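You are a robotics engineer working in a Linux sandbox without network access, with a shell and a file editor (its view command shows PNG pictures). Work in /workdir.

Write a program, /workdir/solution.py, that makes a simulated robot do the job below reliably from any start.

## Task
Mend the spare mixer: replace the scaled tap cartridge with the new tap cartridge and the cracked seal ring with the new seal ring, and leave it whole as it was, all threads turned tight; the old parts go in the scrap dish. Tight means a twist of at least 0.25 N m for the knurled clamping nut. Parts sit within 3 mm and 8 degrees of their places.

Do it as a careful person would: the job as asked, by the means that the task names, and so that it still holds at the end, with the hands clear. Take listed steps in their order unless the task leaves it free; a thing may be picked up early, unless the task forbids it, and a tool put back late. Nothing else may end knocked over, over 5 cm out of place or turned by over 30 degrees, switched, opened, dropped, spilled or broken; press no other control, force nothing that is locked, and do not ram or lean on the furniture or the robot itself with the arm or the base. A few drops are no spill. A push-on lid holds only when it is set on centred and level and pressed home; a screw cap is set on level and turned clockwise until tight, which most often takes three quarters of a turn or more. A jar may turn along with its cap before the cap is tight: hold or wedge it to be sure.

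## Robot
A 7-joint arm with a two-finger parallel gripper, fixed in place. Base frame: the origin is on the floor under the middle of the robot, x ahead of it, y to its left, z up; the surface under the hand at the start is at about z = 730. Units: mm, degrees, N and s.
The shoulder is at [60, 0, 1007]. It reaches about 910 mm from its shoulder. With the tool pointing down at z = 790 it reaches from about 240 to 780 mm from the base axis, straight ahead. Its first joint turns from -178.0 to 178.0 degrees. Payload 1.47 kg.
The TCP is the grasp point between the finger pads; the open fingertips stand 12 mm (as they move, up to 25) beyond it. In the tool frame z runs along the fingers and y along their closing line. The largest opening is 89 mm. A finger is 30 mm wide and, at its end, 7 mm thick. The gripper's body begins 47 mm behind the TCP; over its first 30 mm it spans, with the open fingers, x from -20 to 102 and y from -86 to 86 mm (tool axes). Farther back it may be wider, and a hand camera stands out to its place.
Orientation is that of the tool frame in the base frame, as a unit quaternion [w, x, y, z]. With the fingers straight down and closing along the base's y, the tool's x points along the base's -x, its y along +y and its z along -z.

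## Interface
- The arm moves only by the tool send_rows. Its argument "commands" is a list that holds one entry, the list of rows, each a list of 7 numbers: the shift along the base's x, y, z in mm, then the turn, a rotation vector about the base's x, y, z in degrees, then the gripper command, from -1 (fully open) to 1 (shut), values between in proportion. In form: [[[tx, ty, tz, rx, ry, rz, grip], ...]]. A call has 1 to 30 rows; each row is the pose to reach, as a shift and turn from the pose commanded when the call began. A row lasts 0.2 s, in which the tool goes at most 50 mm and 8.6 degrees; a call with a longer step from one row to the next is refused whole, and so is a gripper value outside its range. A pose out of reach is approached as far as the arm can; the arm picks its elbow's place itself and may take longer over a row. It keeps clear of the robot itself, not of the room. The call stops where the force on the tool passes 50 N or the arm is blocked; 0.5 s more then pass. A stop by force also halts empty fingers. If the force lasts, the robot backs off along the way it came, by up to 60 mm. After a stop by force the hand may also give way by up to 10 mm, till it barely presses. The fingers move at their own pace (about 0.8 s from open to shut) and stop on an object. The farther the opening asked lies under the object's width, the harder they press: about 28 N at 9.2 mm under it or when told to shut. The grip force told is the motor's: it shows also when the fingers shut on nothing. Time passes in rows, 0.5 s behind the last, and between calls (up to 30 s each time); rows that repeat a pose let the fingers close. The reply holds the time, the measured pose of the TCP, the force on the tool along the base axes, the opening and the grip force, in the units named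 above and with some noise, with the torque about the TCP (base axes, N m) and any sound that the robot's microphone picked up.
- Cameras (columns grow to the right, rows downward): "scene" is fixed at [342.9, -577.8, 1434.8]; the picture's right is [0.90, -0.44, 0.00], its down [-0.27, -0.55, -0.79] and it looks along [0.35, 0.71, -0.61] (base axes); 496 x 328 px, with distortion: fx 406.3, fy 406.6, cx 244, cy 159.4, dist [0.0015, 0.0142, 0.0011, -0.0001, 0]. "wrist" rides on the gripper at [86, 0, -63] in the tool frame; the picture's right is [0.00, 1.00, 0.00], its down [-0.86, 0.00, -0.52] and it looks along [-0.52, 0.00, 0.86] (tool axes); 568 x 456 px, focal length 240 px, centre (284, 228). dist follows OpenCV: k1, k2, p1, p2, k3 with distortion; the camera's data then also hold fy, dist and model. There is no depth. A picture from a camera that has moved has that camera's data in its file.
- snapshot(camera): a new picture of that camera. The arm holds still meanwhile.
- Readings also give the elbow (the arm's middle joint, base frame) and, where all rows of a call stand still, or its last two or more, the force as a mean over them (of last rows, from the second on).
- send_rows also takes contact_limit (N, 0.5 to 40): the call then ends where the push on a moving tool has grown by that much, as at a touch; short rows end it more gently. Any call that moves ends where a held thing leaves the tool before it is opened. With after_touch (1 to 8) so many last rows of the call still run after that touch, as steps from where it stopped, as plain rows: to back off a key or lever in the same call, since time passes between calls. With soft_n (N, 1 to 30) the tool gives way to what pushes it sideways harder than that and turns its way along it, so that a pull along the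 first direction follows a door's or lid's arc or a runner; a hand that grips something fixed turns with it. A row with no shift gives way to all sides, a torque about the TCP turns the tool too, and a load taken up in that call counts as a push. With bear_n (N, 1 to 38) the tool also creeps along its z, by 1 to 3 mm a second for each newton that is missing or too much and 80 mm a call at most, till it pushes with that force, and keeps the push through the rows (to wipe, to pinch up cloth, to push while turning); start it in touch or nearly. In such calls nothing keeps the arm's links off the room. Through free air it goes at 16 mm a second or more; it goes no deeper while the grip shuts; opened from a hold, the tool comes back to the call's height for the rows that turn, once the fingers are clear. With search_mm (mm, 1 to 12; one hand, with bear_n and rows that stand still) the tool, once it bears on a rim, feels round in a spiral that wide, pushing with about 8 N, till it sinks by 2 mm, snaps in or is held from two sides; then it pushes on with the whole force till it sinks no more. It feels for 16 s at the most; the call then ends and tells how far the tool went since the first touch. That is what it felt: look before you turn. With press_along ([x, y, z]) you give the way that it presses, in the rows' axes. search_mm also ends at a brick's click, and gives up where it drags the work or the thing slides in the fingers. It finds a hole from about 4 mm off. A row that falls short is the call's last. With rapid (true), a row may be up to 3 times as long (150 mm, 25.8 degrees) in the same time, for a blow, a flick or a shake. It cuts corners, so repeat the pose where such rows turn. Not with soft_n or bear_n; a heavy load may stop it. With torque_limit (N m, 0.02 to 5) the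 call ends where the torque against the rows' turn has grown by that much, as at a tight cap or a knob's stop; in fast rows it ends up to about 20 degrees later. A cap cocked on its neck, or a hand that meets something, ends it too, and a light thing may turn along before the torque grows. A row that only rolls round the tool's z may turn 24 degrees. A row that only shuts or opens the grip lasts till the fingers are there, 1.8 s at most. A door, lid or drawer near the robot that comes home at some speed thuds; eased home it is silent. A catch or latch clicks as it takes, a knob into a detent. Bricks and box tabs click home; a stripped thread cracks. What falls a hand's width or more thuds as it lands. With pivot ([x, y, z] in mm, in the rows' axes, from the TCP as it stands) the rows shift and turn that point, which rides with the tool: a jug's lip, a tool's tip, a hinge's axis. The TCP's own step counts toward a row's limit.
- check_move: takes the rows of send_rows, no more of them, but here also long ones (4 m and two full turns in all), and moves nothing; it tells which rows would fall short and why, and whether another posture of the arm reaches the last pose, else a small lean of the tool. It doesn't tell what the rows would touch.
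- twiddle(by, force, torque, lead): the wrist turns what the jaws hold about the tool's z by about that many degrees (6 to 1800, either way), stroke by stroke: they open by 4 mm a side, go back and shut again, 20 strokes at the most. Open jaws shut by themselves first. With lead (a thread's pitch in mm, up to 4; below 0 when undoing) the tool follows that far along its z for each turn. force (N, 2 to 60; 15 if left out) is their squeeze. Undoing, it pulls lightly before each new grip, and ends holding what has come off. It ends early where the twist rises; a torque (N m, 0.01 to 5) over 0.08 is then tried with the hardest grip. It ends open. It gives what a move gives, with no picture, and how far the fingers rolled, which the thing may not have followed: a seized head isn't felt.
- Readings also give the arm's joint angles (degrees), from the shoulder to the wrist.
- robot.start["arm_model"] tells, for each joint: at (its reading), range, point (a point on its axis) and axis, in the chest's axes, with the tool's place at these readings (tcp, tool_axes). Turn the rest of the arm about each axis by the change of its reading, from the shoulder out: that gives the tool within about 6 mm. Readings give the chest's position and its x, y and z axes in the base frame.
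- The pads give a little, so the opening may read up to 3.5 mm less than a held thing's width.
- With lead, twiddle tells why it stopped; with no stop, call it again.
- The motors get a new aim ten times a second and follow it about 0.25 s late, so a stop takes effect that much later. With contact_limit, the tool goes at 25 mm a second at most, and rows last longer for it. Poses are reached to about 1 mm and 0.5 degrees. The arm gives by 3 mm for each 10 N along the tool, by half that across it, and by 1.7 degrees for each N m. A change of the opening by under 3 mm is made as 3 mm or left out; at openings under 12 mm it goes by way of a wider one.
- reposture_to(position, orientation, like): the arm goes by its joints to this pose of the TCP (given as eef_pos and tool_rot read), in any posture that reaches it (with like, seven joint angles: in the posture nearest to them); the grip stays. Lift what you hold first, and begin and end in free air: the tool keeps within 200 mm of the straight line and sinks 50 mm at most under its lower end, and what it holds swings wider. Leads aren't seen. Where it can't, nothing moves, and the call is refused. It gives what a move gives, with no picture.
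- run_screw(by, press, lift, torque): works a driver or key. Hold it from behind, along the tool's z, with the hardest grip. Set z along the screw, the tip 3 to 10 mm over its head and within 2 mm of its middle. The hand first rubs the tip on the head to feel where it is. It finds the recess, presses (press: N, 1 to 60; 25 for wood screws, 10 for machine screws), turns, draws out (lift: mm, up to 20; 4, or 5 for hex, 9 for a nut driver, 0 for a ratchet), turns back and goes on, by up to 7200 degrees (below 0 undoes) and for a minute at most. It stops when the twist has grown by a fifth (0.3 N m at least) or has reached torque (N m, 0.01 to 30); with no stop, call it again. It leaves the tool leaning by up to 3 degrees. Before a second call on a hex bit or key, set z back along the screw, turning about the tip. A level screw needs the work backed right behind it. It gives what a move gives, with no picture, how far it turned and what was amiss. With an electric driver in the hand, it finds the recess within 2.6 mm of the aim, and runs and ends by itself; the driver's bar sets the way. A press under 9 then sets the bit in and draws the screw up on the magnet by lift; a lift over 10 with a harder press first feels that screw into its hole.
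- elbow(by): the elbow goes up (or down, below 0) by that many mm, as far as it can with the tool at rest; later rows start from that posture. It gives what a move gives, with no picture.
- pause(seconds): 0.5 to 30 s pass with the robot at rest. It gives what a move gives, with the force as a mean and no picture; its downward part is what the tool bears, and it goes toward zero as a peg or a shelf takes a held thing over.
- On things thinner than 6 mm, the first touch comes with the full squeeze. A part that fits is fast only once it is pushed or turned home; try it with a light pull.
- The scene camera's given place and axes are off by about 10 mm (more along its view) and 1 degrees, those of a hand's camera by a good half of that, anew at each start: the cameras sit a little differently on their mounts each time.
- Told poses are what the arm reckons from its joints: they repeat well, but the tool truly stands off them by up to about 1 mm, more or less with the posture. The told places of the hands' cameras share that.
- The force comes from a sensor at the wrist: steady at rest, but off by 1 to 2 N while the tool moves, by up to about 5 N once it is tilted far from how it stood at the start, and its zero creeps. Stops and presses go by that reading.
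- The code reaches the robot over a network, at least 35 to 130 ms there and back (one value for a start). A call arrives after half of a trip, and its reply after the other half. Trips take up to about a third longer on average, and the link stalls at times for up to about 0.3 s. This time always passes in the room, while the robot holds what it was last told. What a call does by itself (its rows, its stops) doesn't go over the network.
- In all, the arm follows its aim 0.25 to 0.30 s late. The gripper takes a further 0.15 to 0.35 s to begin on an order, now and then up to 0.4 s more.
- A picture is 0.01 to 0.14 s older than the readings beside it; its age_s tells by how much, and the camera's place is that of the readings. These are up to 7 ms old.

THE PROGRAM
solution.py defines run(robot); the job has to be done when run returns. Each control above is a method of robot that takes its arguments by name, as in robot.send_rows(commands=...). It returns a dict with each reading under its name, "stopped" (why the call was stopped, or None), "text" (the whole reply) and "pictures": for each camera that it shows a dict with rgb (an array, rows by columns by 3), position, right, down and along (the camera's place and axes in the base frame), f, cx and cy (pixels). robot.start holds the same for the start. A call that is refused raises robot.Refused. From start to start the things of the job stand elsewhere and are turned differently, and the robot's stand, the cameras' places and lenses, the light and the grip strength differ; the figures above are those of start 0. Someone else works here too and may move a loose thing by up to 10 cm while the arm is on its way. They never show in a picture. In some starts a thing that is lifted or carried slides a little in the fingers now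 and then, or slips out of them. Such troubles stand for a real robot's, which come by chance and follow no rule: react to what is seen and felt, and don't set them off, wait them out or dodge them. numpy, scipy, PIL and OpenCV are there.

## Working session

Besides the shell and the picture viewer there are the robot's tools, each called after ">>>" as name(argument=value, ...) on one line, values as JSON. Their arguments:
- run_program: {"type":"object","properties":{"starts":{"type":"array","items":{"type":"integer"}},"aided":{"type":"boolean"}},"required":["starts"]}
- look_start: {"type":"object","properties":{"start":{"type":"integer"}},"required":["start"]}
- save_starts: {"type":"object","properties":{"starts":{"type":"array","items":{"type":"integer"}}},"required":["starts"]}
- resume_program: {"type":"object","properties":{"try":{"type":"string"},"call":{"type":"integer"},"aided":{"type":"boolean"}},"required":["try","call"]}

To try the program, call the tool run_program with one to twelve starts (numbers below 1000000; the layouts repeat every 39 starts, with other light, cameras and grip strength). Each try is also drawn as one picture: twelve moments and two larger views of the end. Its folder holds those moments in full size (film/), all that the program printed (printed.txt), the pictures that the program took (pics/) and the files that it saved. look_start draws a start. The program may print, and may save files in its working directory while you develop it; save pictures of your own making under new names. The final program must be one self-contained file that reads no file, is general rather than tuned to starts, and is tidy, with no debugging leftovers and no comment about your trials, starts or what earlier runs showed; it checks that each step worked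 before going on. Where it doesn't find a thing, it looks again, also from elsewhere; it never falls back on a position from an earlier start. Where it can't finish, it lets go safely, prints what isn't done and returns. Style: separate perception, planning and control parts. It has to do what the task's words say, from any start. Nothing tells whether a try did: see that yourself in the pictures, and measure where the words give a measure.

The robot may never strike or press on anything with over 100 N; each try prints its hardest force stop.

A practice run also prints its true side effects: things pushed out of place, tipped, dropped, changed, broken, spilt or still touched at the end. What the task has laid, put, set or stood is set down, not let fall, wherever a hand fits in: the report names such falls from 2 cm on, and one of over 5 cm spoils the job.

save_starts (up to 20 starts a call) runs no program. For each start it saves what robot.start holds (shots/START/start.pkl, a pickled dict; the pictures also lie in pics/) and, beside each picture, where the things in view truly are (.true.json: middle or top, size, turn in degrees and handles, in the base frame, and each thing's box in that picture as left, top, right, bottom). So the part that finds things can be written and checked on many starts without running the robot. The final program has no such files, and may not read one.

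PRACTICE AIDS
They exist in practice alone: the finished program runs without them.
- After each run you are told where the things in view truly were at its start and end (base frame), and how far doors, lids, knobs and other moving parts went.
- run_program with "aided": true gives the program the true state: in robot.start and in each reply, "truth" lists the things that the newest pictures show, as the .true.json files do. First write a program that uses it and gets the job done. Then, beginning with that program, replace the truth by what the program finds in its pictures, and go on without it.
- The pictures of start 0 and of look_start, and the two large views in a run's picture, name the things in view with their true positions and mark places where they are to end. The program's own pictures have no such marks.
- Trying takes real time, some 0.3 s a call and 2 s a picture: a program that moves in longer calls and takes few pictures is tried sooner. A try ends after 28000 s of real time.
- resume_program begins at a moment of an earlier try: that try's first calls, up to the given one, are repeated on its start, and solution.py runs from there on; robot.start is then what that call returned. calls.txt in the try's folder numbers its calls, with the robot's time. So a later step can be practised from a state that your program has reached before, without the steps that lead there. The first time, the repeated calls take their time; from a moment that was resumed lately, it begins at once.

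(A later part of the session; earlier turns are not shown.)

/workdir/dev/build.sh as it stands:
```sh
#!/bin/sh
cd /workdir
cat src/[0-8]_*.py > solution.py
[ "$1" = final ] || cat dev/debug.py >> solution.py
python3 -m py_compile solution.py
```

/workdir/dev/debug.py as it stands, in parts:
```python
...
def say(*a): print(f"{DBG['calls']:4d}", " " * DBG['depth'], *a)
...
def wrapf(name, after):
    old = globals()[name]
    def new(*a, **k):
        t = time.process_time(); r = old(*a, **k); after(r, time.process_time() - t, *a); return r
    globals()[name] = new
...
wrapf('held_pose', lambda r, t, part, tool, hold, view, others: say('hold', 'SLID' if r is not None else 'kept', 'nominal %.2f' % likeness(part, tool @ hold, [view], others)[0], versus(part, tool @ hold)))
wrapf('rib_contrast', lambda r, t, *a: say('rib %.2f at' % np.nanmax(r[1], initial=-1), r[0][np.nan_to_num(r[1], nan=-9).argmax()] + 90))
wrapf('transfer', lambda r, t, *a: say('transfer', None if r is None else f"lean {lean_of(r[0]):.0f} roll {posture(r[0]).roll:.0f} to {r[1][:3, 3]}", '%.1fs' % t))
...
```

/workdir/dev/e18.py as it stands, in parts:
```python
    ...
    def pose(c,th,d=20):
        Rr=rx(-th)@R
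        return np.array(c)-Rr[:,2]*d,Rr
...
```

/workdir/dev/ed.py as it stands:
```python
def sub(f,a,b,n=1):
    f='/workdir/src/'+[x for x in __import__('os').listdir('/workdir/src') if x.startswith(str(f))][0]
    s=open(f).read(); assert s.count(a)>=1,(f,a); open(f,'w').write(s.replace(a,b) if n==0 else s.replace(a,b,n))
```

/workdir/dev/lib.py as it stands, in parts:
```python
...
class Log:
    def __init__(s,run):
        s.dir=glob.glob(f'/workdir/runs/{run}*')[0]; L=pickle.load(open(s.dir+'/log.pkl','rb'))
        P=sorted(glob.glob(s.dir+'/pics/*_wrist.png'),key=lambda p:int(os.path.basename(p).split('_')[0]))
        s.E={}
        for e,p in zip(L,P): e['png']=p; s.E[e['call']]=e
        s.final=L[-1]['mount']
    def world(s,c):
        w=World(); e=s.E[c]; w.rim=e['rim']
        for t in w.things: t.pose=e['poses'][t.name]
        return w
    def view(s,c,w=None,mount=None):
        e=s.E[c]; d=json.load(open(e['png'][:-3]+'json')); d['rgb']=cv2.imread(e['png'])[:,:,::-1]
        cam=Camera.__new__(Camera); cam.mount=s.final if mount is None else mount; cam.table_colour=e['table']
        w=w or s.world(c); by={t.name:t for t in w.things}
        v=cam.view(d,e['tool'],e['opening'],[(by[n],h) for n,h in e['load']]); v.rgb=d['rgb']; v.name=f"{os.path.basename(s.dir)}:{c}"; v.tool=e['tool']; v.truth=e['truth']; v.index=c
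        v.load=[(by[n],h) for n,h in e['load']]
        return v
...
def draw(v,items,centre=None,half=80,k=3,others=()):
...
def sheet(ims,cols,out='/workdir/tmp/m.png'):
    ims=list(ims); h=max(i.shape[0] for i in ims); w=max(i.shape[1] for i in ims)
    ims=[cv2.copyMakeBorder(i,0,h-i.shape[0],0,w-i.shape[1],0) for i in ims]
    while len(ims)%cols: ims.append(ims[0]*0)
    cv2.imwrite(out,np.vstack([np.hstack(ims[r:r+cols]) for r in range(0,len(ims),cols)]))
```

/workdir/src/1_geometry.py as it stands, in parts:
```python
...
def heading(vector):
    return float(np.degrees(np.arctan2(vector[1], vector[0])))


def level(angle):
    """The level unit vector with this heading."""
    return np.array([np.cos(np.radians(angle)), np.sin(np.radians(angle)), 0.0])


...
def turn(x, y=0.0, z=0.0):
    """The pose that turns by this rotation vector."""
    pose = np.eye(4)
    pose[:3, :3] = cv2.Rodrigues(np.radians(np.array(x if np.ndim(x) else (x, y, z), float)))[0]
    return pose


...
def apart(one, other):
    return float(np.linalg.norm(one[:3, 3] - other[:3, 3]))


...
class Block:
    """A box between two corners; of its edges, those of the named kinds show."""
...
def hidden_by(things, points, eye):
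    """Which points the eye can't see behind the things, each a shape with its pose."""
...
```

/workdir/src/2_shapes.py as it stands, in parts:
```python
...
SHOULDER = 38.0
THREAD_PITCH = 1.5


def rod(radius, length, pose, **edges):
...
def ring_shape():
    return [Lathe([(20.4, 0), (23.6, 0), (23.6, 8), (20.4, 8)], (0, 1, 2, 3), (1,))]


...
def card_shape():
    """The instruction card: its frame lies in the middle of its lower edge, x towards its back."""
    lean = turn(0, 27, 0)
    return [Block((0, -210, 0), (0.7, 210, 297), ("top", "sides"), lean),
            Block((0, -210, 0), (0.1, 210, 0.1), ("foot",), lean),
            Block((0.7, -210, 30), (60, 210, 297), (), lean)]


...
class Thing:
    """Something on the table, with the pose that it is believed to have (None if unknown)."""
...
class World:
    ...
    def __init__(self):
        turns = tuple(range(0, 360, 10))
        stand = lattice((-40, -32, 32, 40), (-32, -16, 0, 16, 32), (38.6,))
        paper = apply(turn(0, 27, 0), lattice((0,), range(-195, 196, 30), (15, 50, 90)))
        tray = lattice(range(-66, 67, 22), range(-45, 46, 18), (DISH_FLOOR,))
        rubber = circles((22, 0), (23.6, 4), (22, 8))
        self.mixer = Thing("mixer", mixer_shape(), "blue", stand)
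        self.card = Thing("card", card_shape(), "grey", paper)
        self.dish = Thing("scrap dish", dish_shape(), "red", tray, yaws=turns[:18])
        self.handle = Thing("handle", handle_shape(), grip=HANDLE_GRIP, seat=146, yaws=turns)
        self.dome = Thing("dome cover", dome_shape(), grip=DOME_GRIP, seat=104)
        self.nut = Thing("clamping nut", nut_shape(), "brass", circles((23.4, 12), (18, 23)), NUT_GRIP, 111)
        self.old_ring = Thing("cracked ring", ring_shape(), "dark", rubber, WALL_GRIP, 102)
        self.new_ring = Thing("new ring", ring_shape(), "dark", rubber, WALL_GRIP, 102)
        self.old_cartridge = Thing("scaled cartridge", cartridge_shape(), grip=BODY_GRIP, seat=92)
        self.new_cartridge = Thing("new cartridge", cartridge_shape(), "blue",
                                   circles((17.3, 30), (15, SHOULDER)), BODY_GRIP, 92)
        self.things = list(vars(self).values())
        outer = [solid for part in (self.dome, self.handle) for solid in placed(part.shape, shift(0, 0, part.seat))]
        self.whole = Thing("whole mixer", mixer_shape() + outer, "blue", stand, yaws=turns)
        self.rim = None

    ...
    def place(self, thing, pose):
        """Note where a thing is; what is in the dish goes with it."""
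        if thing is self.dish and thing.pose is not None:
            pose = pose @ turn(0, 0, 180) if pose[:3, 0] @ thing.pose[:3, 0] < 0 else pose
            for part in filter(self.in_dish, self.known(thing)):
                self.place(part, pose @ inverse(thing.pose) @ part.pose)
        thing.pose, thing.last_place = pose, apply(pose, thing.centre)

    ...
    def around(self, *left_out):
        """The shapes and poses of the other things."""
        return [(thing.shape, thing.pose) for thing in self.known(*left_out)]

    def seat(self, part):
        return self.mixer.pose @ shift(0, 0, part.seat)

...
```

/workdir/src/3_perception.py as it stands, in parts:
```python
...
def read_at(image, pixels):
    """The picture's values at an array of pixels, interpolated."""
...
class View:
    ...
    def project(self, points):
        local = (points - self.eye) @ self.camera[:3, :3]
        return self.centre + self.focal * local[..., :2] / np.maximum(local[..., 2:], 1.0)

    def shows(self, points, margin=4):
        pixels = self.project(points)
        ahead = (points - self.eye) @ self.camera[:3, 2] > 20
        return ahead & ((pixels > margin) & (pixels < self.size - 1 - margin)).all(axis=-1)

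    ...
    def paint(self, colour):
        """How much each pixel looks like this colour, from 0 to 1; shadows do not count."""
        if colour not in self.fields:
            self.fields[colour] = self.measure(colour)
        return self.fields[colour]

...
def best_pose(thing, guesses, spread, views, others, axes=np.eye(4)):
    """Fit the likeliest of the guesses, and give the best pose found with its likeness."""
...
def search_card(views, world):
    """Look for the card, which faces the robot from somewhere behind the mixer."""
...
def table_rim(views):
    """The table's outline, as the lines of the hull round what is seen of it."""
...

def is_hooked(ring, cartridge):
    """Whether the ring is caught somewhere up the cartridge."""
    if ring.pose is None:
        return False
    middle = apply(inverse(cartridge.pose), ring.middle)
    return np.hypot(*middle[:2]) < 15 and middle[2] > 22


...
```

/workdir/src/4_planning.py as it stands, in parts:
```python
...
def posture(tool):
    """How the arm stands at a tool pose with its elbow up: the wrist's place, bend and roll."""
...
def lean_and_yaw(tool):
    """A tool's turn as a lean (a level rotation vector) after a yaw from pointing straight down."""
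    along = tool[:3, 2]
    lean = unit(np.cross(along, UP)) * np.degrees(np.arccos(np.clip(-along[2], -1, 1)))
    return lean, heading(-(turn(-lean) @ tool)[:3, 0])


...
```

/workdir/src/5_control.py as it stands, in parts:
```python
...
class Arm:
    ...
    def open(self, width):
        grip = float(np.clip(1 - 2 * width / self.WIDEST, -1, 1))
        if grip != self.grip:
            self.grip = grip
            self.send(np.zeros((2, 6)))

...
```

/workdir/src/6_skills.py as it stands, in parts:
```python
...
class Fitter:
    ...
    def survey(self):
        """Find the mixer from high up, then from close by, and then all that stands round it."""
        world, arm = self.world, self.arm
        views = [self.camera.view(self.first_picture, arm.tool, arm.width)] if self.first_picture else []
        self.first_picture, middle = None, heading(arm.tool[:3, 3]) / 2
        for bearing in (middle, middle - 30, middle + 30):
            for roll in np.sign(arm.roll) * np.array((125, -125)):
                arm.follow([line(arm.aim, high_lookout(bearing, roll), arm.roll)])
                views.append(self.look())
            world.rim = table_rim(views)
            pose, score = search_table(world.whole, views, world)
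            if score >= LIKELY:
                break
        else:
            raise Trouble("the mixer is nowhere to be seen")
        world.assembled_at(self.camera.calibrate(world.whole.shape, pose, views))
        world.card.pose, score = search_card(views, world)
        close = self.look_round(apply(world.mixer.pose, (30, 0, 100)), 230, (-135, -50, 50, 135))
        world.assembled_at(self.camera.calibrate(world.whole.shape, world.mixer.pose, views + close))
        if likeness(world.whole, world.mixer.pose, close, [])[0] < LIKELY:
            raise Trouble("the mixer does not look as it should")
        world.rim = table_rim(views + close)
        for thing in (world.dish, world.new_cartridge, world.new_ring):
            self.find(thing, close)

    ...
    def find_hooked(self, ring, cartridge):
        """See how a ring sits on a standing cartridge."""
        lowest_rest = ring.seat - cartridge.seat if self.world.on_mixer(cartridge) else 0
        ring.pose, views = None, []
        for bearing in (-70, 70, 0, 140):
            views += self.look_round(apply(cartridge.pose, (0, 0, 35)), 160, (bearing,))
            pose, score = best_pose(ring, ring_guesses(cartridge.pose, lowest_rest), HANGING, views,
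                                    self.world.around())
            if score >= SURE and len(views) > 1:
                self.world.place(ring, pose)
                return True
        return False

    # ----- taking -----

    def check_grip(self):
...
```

```bash
cd /workdir && cat > dev/t9.py <<'E'
exec(open('/workdir/dev/lib.py').read())
L=Log('031_start13')
for c in list(L.E)[:9]:
    t=L.E[c]['tool']; print(c,t[:3,3],'yaw %.0f'%lean_and_yaw(t)[1],'roll %.0f'%posture(t).roll, (t@L.final)[:3,3])
cs=list(L.E); w=L.world(cs[3]); V=[L.view(c,w) for c in cs[:7]]
c,q=search_card(V[:3],w); w=L.world(cs[9]); 
c,q=best_pose(w.card,[c],(8,8,0,0,0,3),V,w.around(w.card)); w.card.pose=c; print(c,q)
sheet([draw(v,w.around(),None,0,0.9) for v in V[1:]],3)
E
python3 dev/t9.py; head -c 1500 runs/031_start13/calls.txt
```

```text
0 [ 371.2   55.7 1079.2] yaw -0 roll -170 [ 289.6    57.34 1140.88]
2 [ 378.8   28.6 1100.3] yaw -51 roll -124 [ 328.2    92.61 1162.  ]
5 [ 379.2   28.3 1100.2] yaw 59 roll 126 [ 336.25  -40.81 1162.2 ]
7 [590.8  -1.  967.9] yaw 45 roll 135 [ 532.08  -57.4  1029.83]
9 [640.    1.1 968.7] yaw 135 roll 45 [ 696.6   -57.75 1030.33]
11 [647.2  34.4 968.3] yaw -165 roll -12 [ 726.34   54.31 1029.98]
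13 [590.   -0.6 968.5] yaw 45 roll 135 [ 531.44  -57.03 1030.55]
15 [632.3  -0.3 929.7] yaw 105 roll 75 [652.07 -79.38 991.52]
18 [612.3 118.1 909.9] yaw -90 roll -78 [613.84 199.57 971.75]
[[  0.99   0.15   0.   751.16]
 [ -0.15   0.99  -0.   -50.03]
 [ -0.     0.     1.   730.  ]
 [  0.     0.     0.     1.  ]] 0.3154938039970988
1 2.4 s send_rows
2 2.5 s snapshot
3 7.1 s send_rows
4 10.5 s send_rows
5 10.6 s snapshot
6 22.7 s send_rows
7 22.8 s snapshot
8 26.3 s send_rows
9 26.4 s snapshot
10 29.1 s send_rows
11 29.2 s snapshot
12 34.1 s send_rows
13 34.2 s snapshot
14 42.2 s send_rows
15 42.2 s snapshot
16 47.0 s send_rows
17 48.8 s send_rows
18 48.9 s snapshot
19 51.0 s send_rows
20 52.1 s elbow
21 55.3 s send_rows
22 58.3 s send_rows
23 60.4 s send_rows
24 62.2 s send_rows
25 63.6 s send_rows
26 67.7 s send_rows
27 67.8 s snapshot
28 69.6 s send_rows
29 71.8 s send_rows
30 74.5 s send_rows
31 76.1 s send_rows
32 78.5 s send_rows
33 78.5 s snapshot
34 80.2 s send_rows
35 84.7 s send_rows
36 88.5 s send_rows
37 90.6 s send_rows
38 92.4 s send_rows
39 95.0 s send_rows
40 99.0 s send_rows
41 99.0 s snapshot
42 100.7 s send_rows
43 102.9 s send_rows
44 105.7 s send_rows
45 107.1 s send_rows
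46 110.0 s send_rows
47 110.1 s snapshot
48 111.9 s send_rows
49 116.8 s send_rows
50 119.3 s send_rows
51 121.5 s send_rows
52 122.9 s send_rows
53 125.0 s send_rows
54 127.0 s send_rows
55 131.3 s send_rows
56 132.9 s send_rows
57 133.7 s send_rows
58 135.3 s send_rows
59 138.6 s send_rows
60 140.6 s send_rows
61 144.9 s send_rows
62 146.5 s send_rows
63 147.3 s send_rows
64 148.7 s send_rows
65 152.1 s send_rows
66 154.0 s send_rows
67 158.4 s send_rows
68 160.1 s send_rows
69 160.9 s send_rows
70 162.3 s send_rows
71 165.7 s send_rows
72 167.8 s send_rows
73 172.2 s send_rows
74 174.3 s send_rows
75 176.2 s send
```

View /workdir/tmp/m.png

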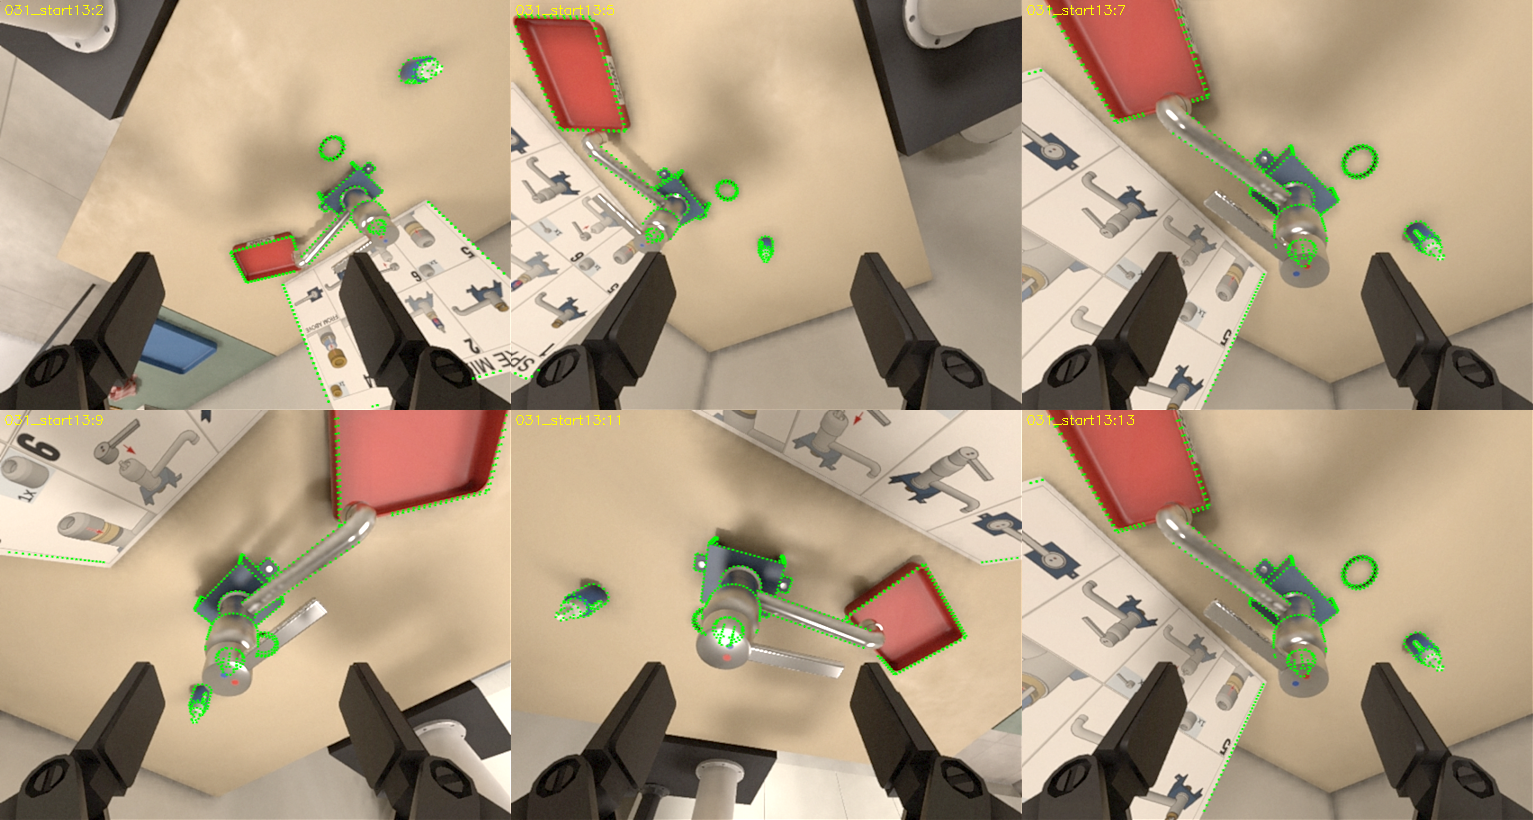

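```bash
cd /workdir && cat > dev/t9.py <<'E'
exec(open('/workdir/dev/lib.py').read())
for run in ('031_start13','031_start1/'):
    L=Log(run)
    cs=list(L.E); w=L.world(cs[3]); V=[L.view(c,w) for c in cs[:7]]
    c,q=search_card(V[:3],w); w=L.world(cs[9]); res=[]
    for lean in (20,23,25,27,30):
      for hw in (210,215,220):
        for h in (297,307):
          for z0 in (0,):
            t=Thing('card',[Block((0,-hw,z0),(0.7,hw,h),pose=turn(0,lean,0))],'grey',w.card.face)
            p=c
            for _ in range(2): p,q=best_pose(t,[p],(8,8,0,0,0,3),V,w.around(w.card))
            res.append((round(q,3),lean,hw,h,p[:2,3],heading(p[:3,0])))
    for r in sorted(res,key=lambda r:-r[0])[:4]: print(r)
E
python3 dev/t9.py
```

```text
(np.float64(0.46), 30, 215, 307, array([748.78, -52.38]), -7.60039795021482)
(np.float64(0.454), 30, 215, 297, array([748.78, -52.37]), -7.599684343732245)
(np.float64(0.446), 25, 210, 307, array([748.72, -52.74]), -7.63382480092232)
(np.float64(0.442), 25, 210, 297, array([748.72, -52.73]), -7.636718633896225)Traceback (most recent call last):
  File "/workdir/dev/t9.py", line 3, in <module>
    L=Log(run)
  File "<string>", line 7, in __init__
FileNotFoundError: [Errno 2] No such file or directory: '/workdir/runs/031_start1/film/log.pkl'
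```

```bash
cd /workdir && python3 - <<'E'
s=open('dev/lib.py').read()
s=s.replace("s.dir=glob.glob(f'/workdir/runs/{run}*')[0];","s.dir=f'/workdir/runs/{run}' if '_start' in run else glob.glob(f'/workdir/runs/{run}*')[0];")
open('dev/lib.py','w').write(s)
E
sed -i "s#'031_start1/'#'031_start1'#; s/(20,23,25,27,30)/(20,22,24,25,26,28)/; s/(210,215,220)/(207,210,213)/; s/(297,307)/(290,297,304)/" dev/t9.py && python3 dev/t9.py
```

```text
(np.float64(0.446), 28, 210, 304, array([748.89, -51.14]), -7.61893925817403)
(np.float64(0.445), 28, 213, 304, array([748.56, -53.91]), -7.619065691496419)
(np.float64(0.444), 25, 210, 304, array([748.71, -52.75]), -7.632430699673966)
(np.float64(0.442), 25, 210, 297, array([748.72, -52.73]), -7.636718633896225)
(np.float64(0.18), 25, 213, 297, array([ 782.91, -129.87]), 0.7812161621854529)
(np.float64(0.179), 24, 213, 297, array([ 782.45, -130.66]), 0.9355165752055413)
(np.float64(0.166), 22, 210, 297, array([ 781.82, -133.19]), 1.1572404335207558)
(np.float64(0.165), 22, 213, 297, array([ 782.96, -131.52]), 0.7864192329713606)
```

```bash
cd /workdir && python3 - <<'E'
exec(open('dev/ed.py').read())
sub(2,'''    lean = turn(0, 27, 0)
    return [Block((0, -210, 0), (0.7, 210, 297), ("top", "sides"), lean),
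            Block((0, -210, 0), (0.1, 210, 0.1), ("foot",), lean),
            Block((0.7, -210, 30), (60, 210, 297), (), lean)]''','''    lean = turn(0, CARD_LEAN, 0)
    return [Block((0, -210, 0), (0.7, 210, 297), pose=lean), Block((0.7, -205, 30), (60, 205, 290), (), lean)]''')
sub(2,'turn(0, 27, 0), lattice','turn(0, CARD_LEAN, 0), lattice')
sub(2,'THREAD_PITCH = 1.5\n','THREAD_PITCH = 1.5\nCARD_LEAN = 25.0\n')
sub(2,'self.old_ring = Thing("cracked ring", ring_shape(), "dark", rubber, WALL_GRIP, 102)','self.old_ring = Thing("cracked ring", ring_shape(), grip=WALL_GRIP, seat=102)')
E
cat > dev/t9.py <<'E'
exec(open('/workdir/dev/lib.py').read())
ims=[]
for run in ('031_start13','031_start1'):
    L=Log(run)
    cs=list(L.E); w=L.world(cs[3]); V=[L.view(c,w) for c in cs[:7]]
    c,q=search_card(V[:3],w); print(c[:3,3],q); w.card.pose=c
    ims+=[draw(v,w.around(),None,0,0.9) for v in V[:3]]
sheet(ims,3)
E
python3 dev/t9.py
```

```text
[751.2  -51.98 730.  ] 0.4637177473157842
[ 771.55 -133.15  730.  ] 0.374467698695401
```

View /workdir/tmp/m.png

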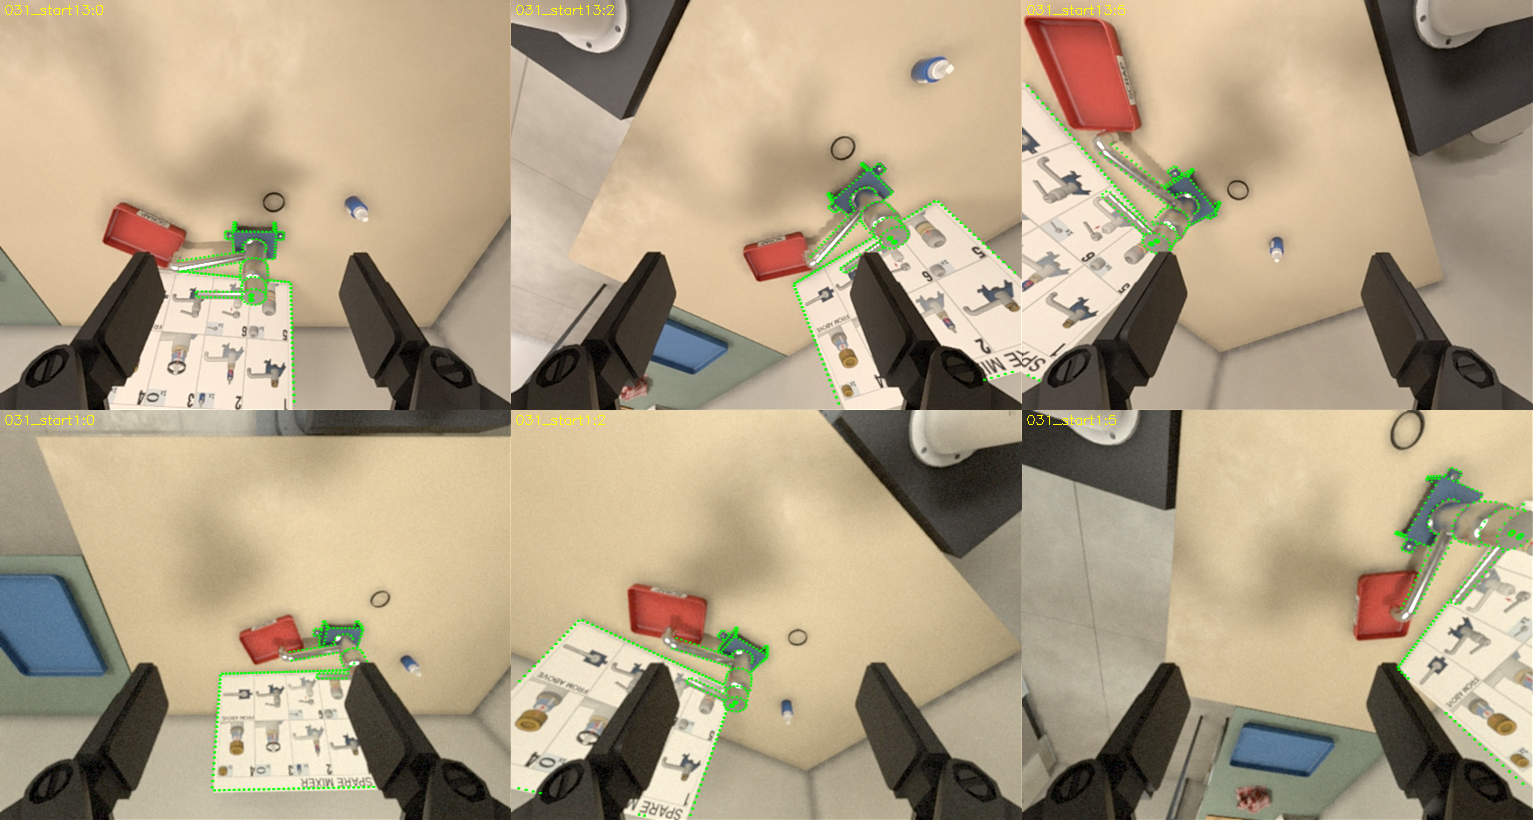

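```bash
cd /workdir && python3 - <<'E'
exec(open('dev/ed.py').read())
sub(3,'''def is_hooked(ring, cartridge):''','''def bare_neck(mixer, views):
    """How much of the mixer's brass neck shows where the ring belongs, from 0 to 1."""
    shares = []
    for view in views:
        towards = heading(view.eye - mixer.pose[:3, 3])
        points = np.array([mixer.pose[:3, 3] + 20 * level(towards + aside) + UP * z
                           for aside in range(-40, 41, 10) for z in (105, 107, 109)])
        points = points[view.shows(points) & ~hidden_by(view.hand, points, view.eye)]
        shares.append(read_at(view.paint("brass"), view.project(points)))
    return float(np.mean(np.concatenate(shares)))


def is_hooked(ring, cartridge):''')
sub(6,'''        world.rim = table_rim(views + close)
''','''        world.card.pose, score = search_card(views, world)
        world.rim = table_rim(views + close)
''')
sub(6,'''            if score >= SURE and len(views) > 1:
                self.world.place(ring, pose)
                return True
''','''            if score >= SURE and len(views) > 1:
                seated = lowest_rest and apart(pose, self.world.seat(ring)) < 4
                if seated and bare_neck(self.world.mixer, views) > 0.5:
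                    break
                self.world.place(ring, pose)
                return True
''')
s=open('dev/debug.py').read()
s=s.replace("wrapf('rib_contrast'","wrapf('bare_neck', lambda r, t, *a: say('bare neck %.2f' % r))\nwrapf('rib_contrast'")
open('dev/debug.py','w').write(s)
E
cat > dev/sum.sh <<'E'
#!/bin/sh
# sum.sh RUN : short account of each try
for d in /workdir/runs/$1_*; do echo "== $(basename $d)"; grep -E "TROUBLE|BADEST|CRASH|Error|Stopped|mended|cpu |left the tool|thud|SLID|force on the tool passed|blocked|Refused|crack" $d/printed.txt | grep -v "cracked\b.*\(grasp\|find_hooked\|level_ring\)" | grep -vE "^ *[0-9]+ +(grasp|find_hooked|level_ring|take) " | awk '/fit cracked|locate cracked/ && !/BADEST/ {next} {print}' | cut -c1-${2:-190} | head -${3:-25}; done
E
chmod +x dev/sum.sh; dev/sum.sh 031; cat > dev/t8.py <<'E'
exec(open('/workdir/dev/lib.py').read())
for run,sets in (('031_start13',((96,98),(176,178),(85,),(107,))),('031_start1',((175,177),))):
    L=Log(run)
    for cs in sets:
        w=L.world(cs[0]); V=[L.view(c,w) for c in cs]
        try: print(cs,bare_neck(w.mixer,V))
        except Exception as e: print(e)
E
python3 dev/t8.py; dev/build.sh
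```

```text
== 031_start1
  16    locate new cartridge [9, 12, 14, 16] score 0.27 [714.3 235.  764. ] yaw 6 tilt 0 | err [ 0.3 -4.  -0. ] truth yaw -175 tilt 0 BADEST 0.7s
 121    fit cracked ring [121] score 0.46 [ 642.7 -213.6  766.9] yaw -79 tilt 21 | err [-0.3 -2.6  2.9] truth yaw 174 tilt 35 BADEST
 123    fit cracked ring [121, 123] score 0.31 [ 642.9 -212.9  766.4] yaw -97 tilt 32 | err [-0.1 -1.9  2.4] truth yaw 174 tilt 35 BADEST
 123    TROUBLE Trouble the hand can't get at the cracked ring at [ 642.4 -209.6  845. ] w 26.1
 125    fit cracked ring [125] score 0.46 [ 642.2 -213.7  767.5] yaw -79 tilt 21 | err [-0.8 -2.7  3.5] truth yaw 174 tilt 35 BADEST
 127    fit cracked ring [125, 127] score 0.31 [ 642.1 -213.   766.8] yaw -82 tilt 34 | err [-0.9 -2.   2.8] truth yaw 174 tilt 35 BADEST
 127    TROUBLE Trouble the hand can't get at the cracked ring at [ 642.4 -209.9  845.5] w 26.1
 129    fit cracked ring [129] score 0.46 [ 642.  -213.8  767.2] yaw -102 tilt 20 | err [-1.  -2.8  3.2] truth yaw 174 tilt 35 BADEST
 143    fit cracked ring [143] score 0.39 [ 642.2 -210.8  740.7] yaw 0 tilt 5 | err [-0.8 -1.8  2.7] truth yaw 172 tilt 0 BADEST
 147    locate new cartridge [147] score 0.37 [714.8 235.9 764. ] yaw -2 tilt 0 | err [ 0.8 -3.1 -0. ] truth yaw -175 tilt 0 BADEST 0.3s
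 258   TROUBLE Trouble the handle does not snap on at [615.2   6.8 903.7] w 43.7
 263   TROUBLE Trouble the handle does not snap on at [615.1   6.8 903.5] w 43.7
 268   TROUBLE Trouble the handle does not snap on at [615.1   7.  901.8] w 43.3
 270    hold SLID nominal 0.12 [614.  -31.6 918.6] yaw -90 tilt 0 | err [-1.  -0.6 -2.4] truth yaw -88 tilt 0
 274   TROUBLE Trouble the handle does not snap on at [615.2   7.1 901.8] w 43.3
The mixer is mended.
 285  cpu 44 s, mem 263 MB
== 031_start13
  13    locate new ring [7, 9, 11, 13] score 0.12 [ 815.8 -202.2  734. ] yaw 3 tilt 0 | err [ 294.8 -299.2   -0. ] truth yaw 177 tilt 0 BADEST 0.8s
 157    fit new cartridge [157] score 0.30 [612.8  58.9 895.6] yaw -89 tilt 1 | err [-2.2  1.9 -2.4] truth yaw -89 tilt 0 BADEST
 176    fit new ring [176] score 0.35 [612.4  60.7 829.9] yaw 0 tilt 8 | err [-23.6  -9.3 -81.1] truth yaw 176 tilt 1 BADEST
 178    fit new ring [176, 178] score 0.33 [614.5  59.1 834. ] yaw 0 tilt 5 | err [ 22.5  -4.9 -77. ] truth yaw -49 tilt 0 BADEST
 195     TROUBLE Trouble the fingers did not get hold of the clamping nut at [414.9 158.8 787. ] w 62.5
 200     TROUBLE Trouble the fingers did not get hold of the clamping nut at [414.4 158.1 786.4] w 62.5
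 205     TROUBLE Trouble the fingers did not get hold of the clamping nut at [415.5 157.9 786.8] w 62.5
 224    TROUBLE Trouble the fingers did not get hold of the clamping nut at [614.6  57.9 901.7] w 63.5
 255     locate dome cover [255] score 0.29 [642.3 237.6 750.5] yaw -0 tilt 0 | err [2.3 4.6 0.5] truth yaw -60 tilt 0 BADEST 0.3s
 261    hold SLID nominal 0.05 [614.1  58.2 926.2] yaw -179 tilt 0 | err [3.1 0.2 0.2] truth yaw -74 tilt 0 BADEST
 279   TROUBLE Trouble the handle does not snap on at [615.3  58.2 903.3] w 43.5
 284   TROUBLE Trouble the handle does not snap on at [615.6  58.3 901.8] w 43.5
 286    hold SLID nominal 0.16 [615.4  18.9 918.4] yaw -89 tilt 0 | err [-0.6 -0.1 -1.6] truth yaw -88 tilt 0
 290   TROUBLE Trouble the handle does not snap on at [615.6  59.  901.1] w 43.5
 295   TROUBLE Trouble the handle does not snap on at [615.9  59.  900.7] w 43.5
 297    hold SLID nominal 0.18 [615.   18.7 918.3] yaw -89 tilt 0 | err [-2.  -0.3 -1.7] truth yaw -88 tilt 0
The mixer is mended.
 307  cpu 43 s, mem 291 MB
(96, 98) 0.445761114358902
(176, 178) 0.9695849418640137
(85,) nan
(107,) 1.0
(175, 177) 0.5260624885559082
numpy/_core/fromnumeric.py:3860: RuntimeWarning: Mean of empty slice.
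  return _methods._mean(a, axis=axis, dtype=dtype,
numpy/_core/_methods.py:144: RuntimeWarning: invalid value encountered in divide
  ret = ret.dtype.type(ret / rcount)
```

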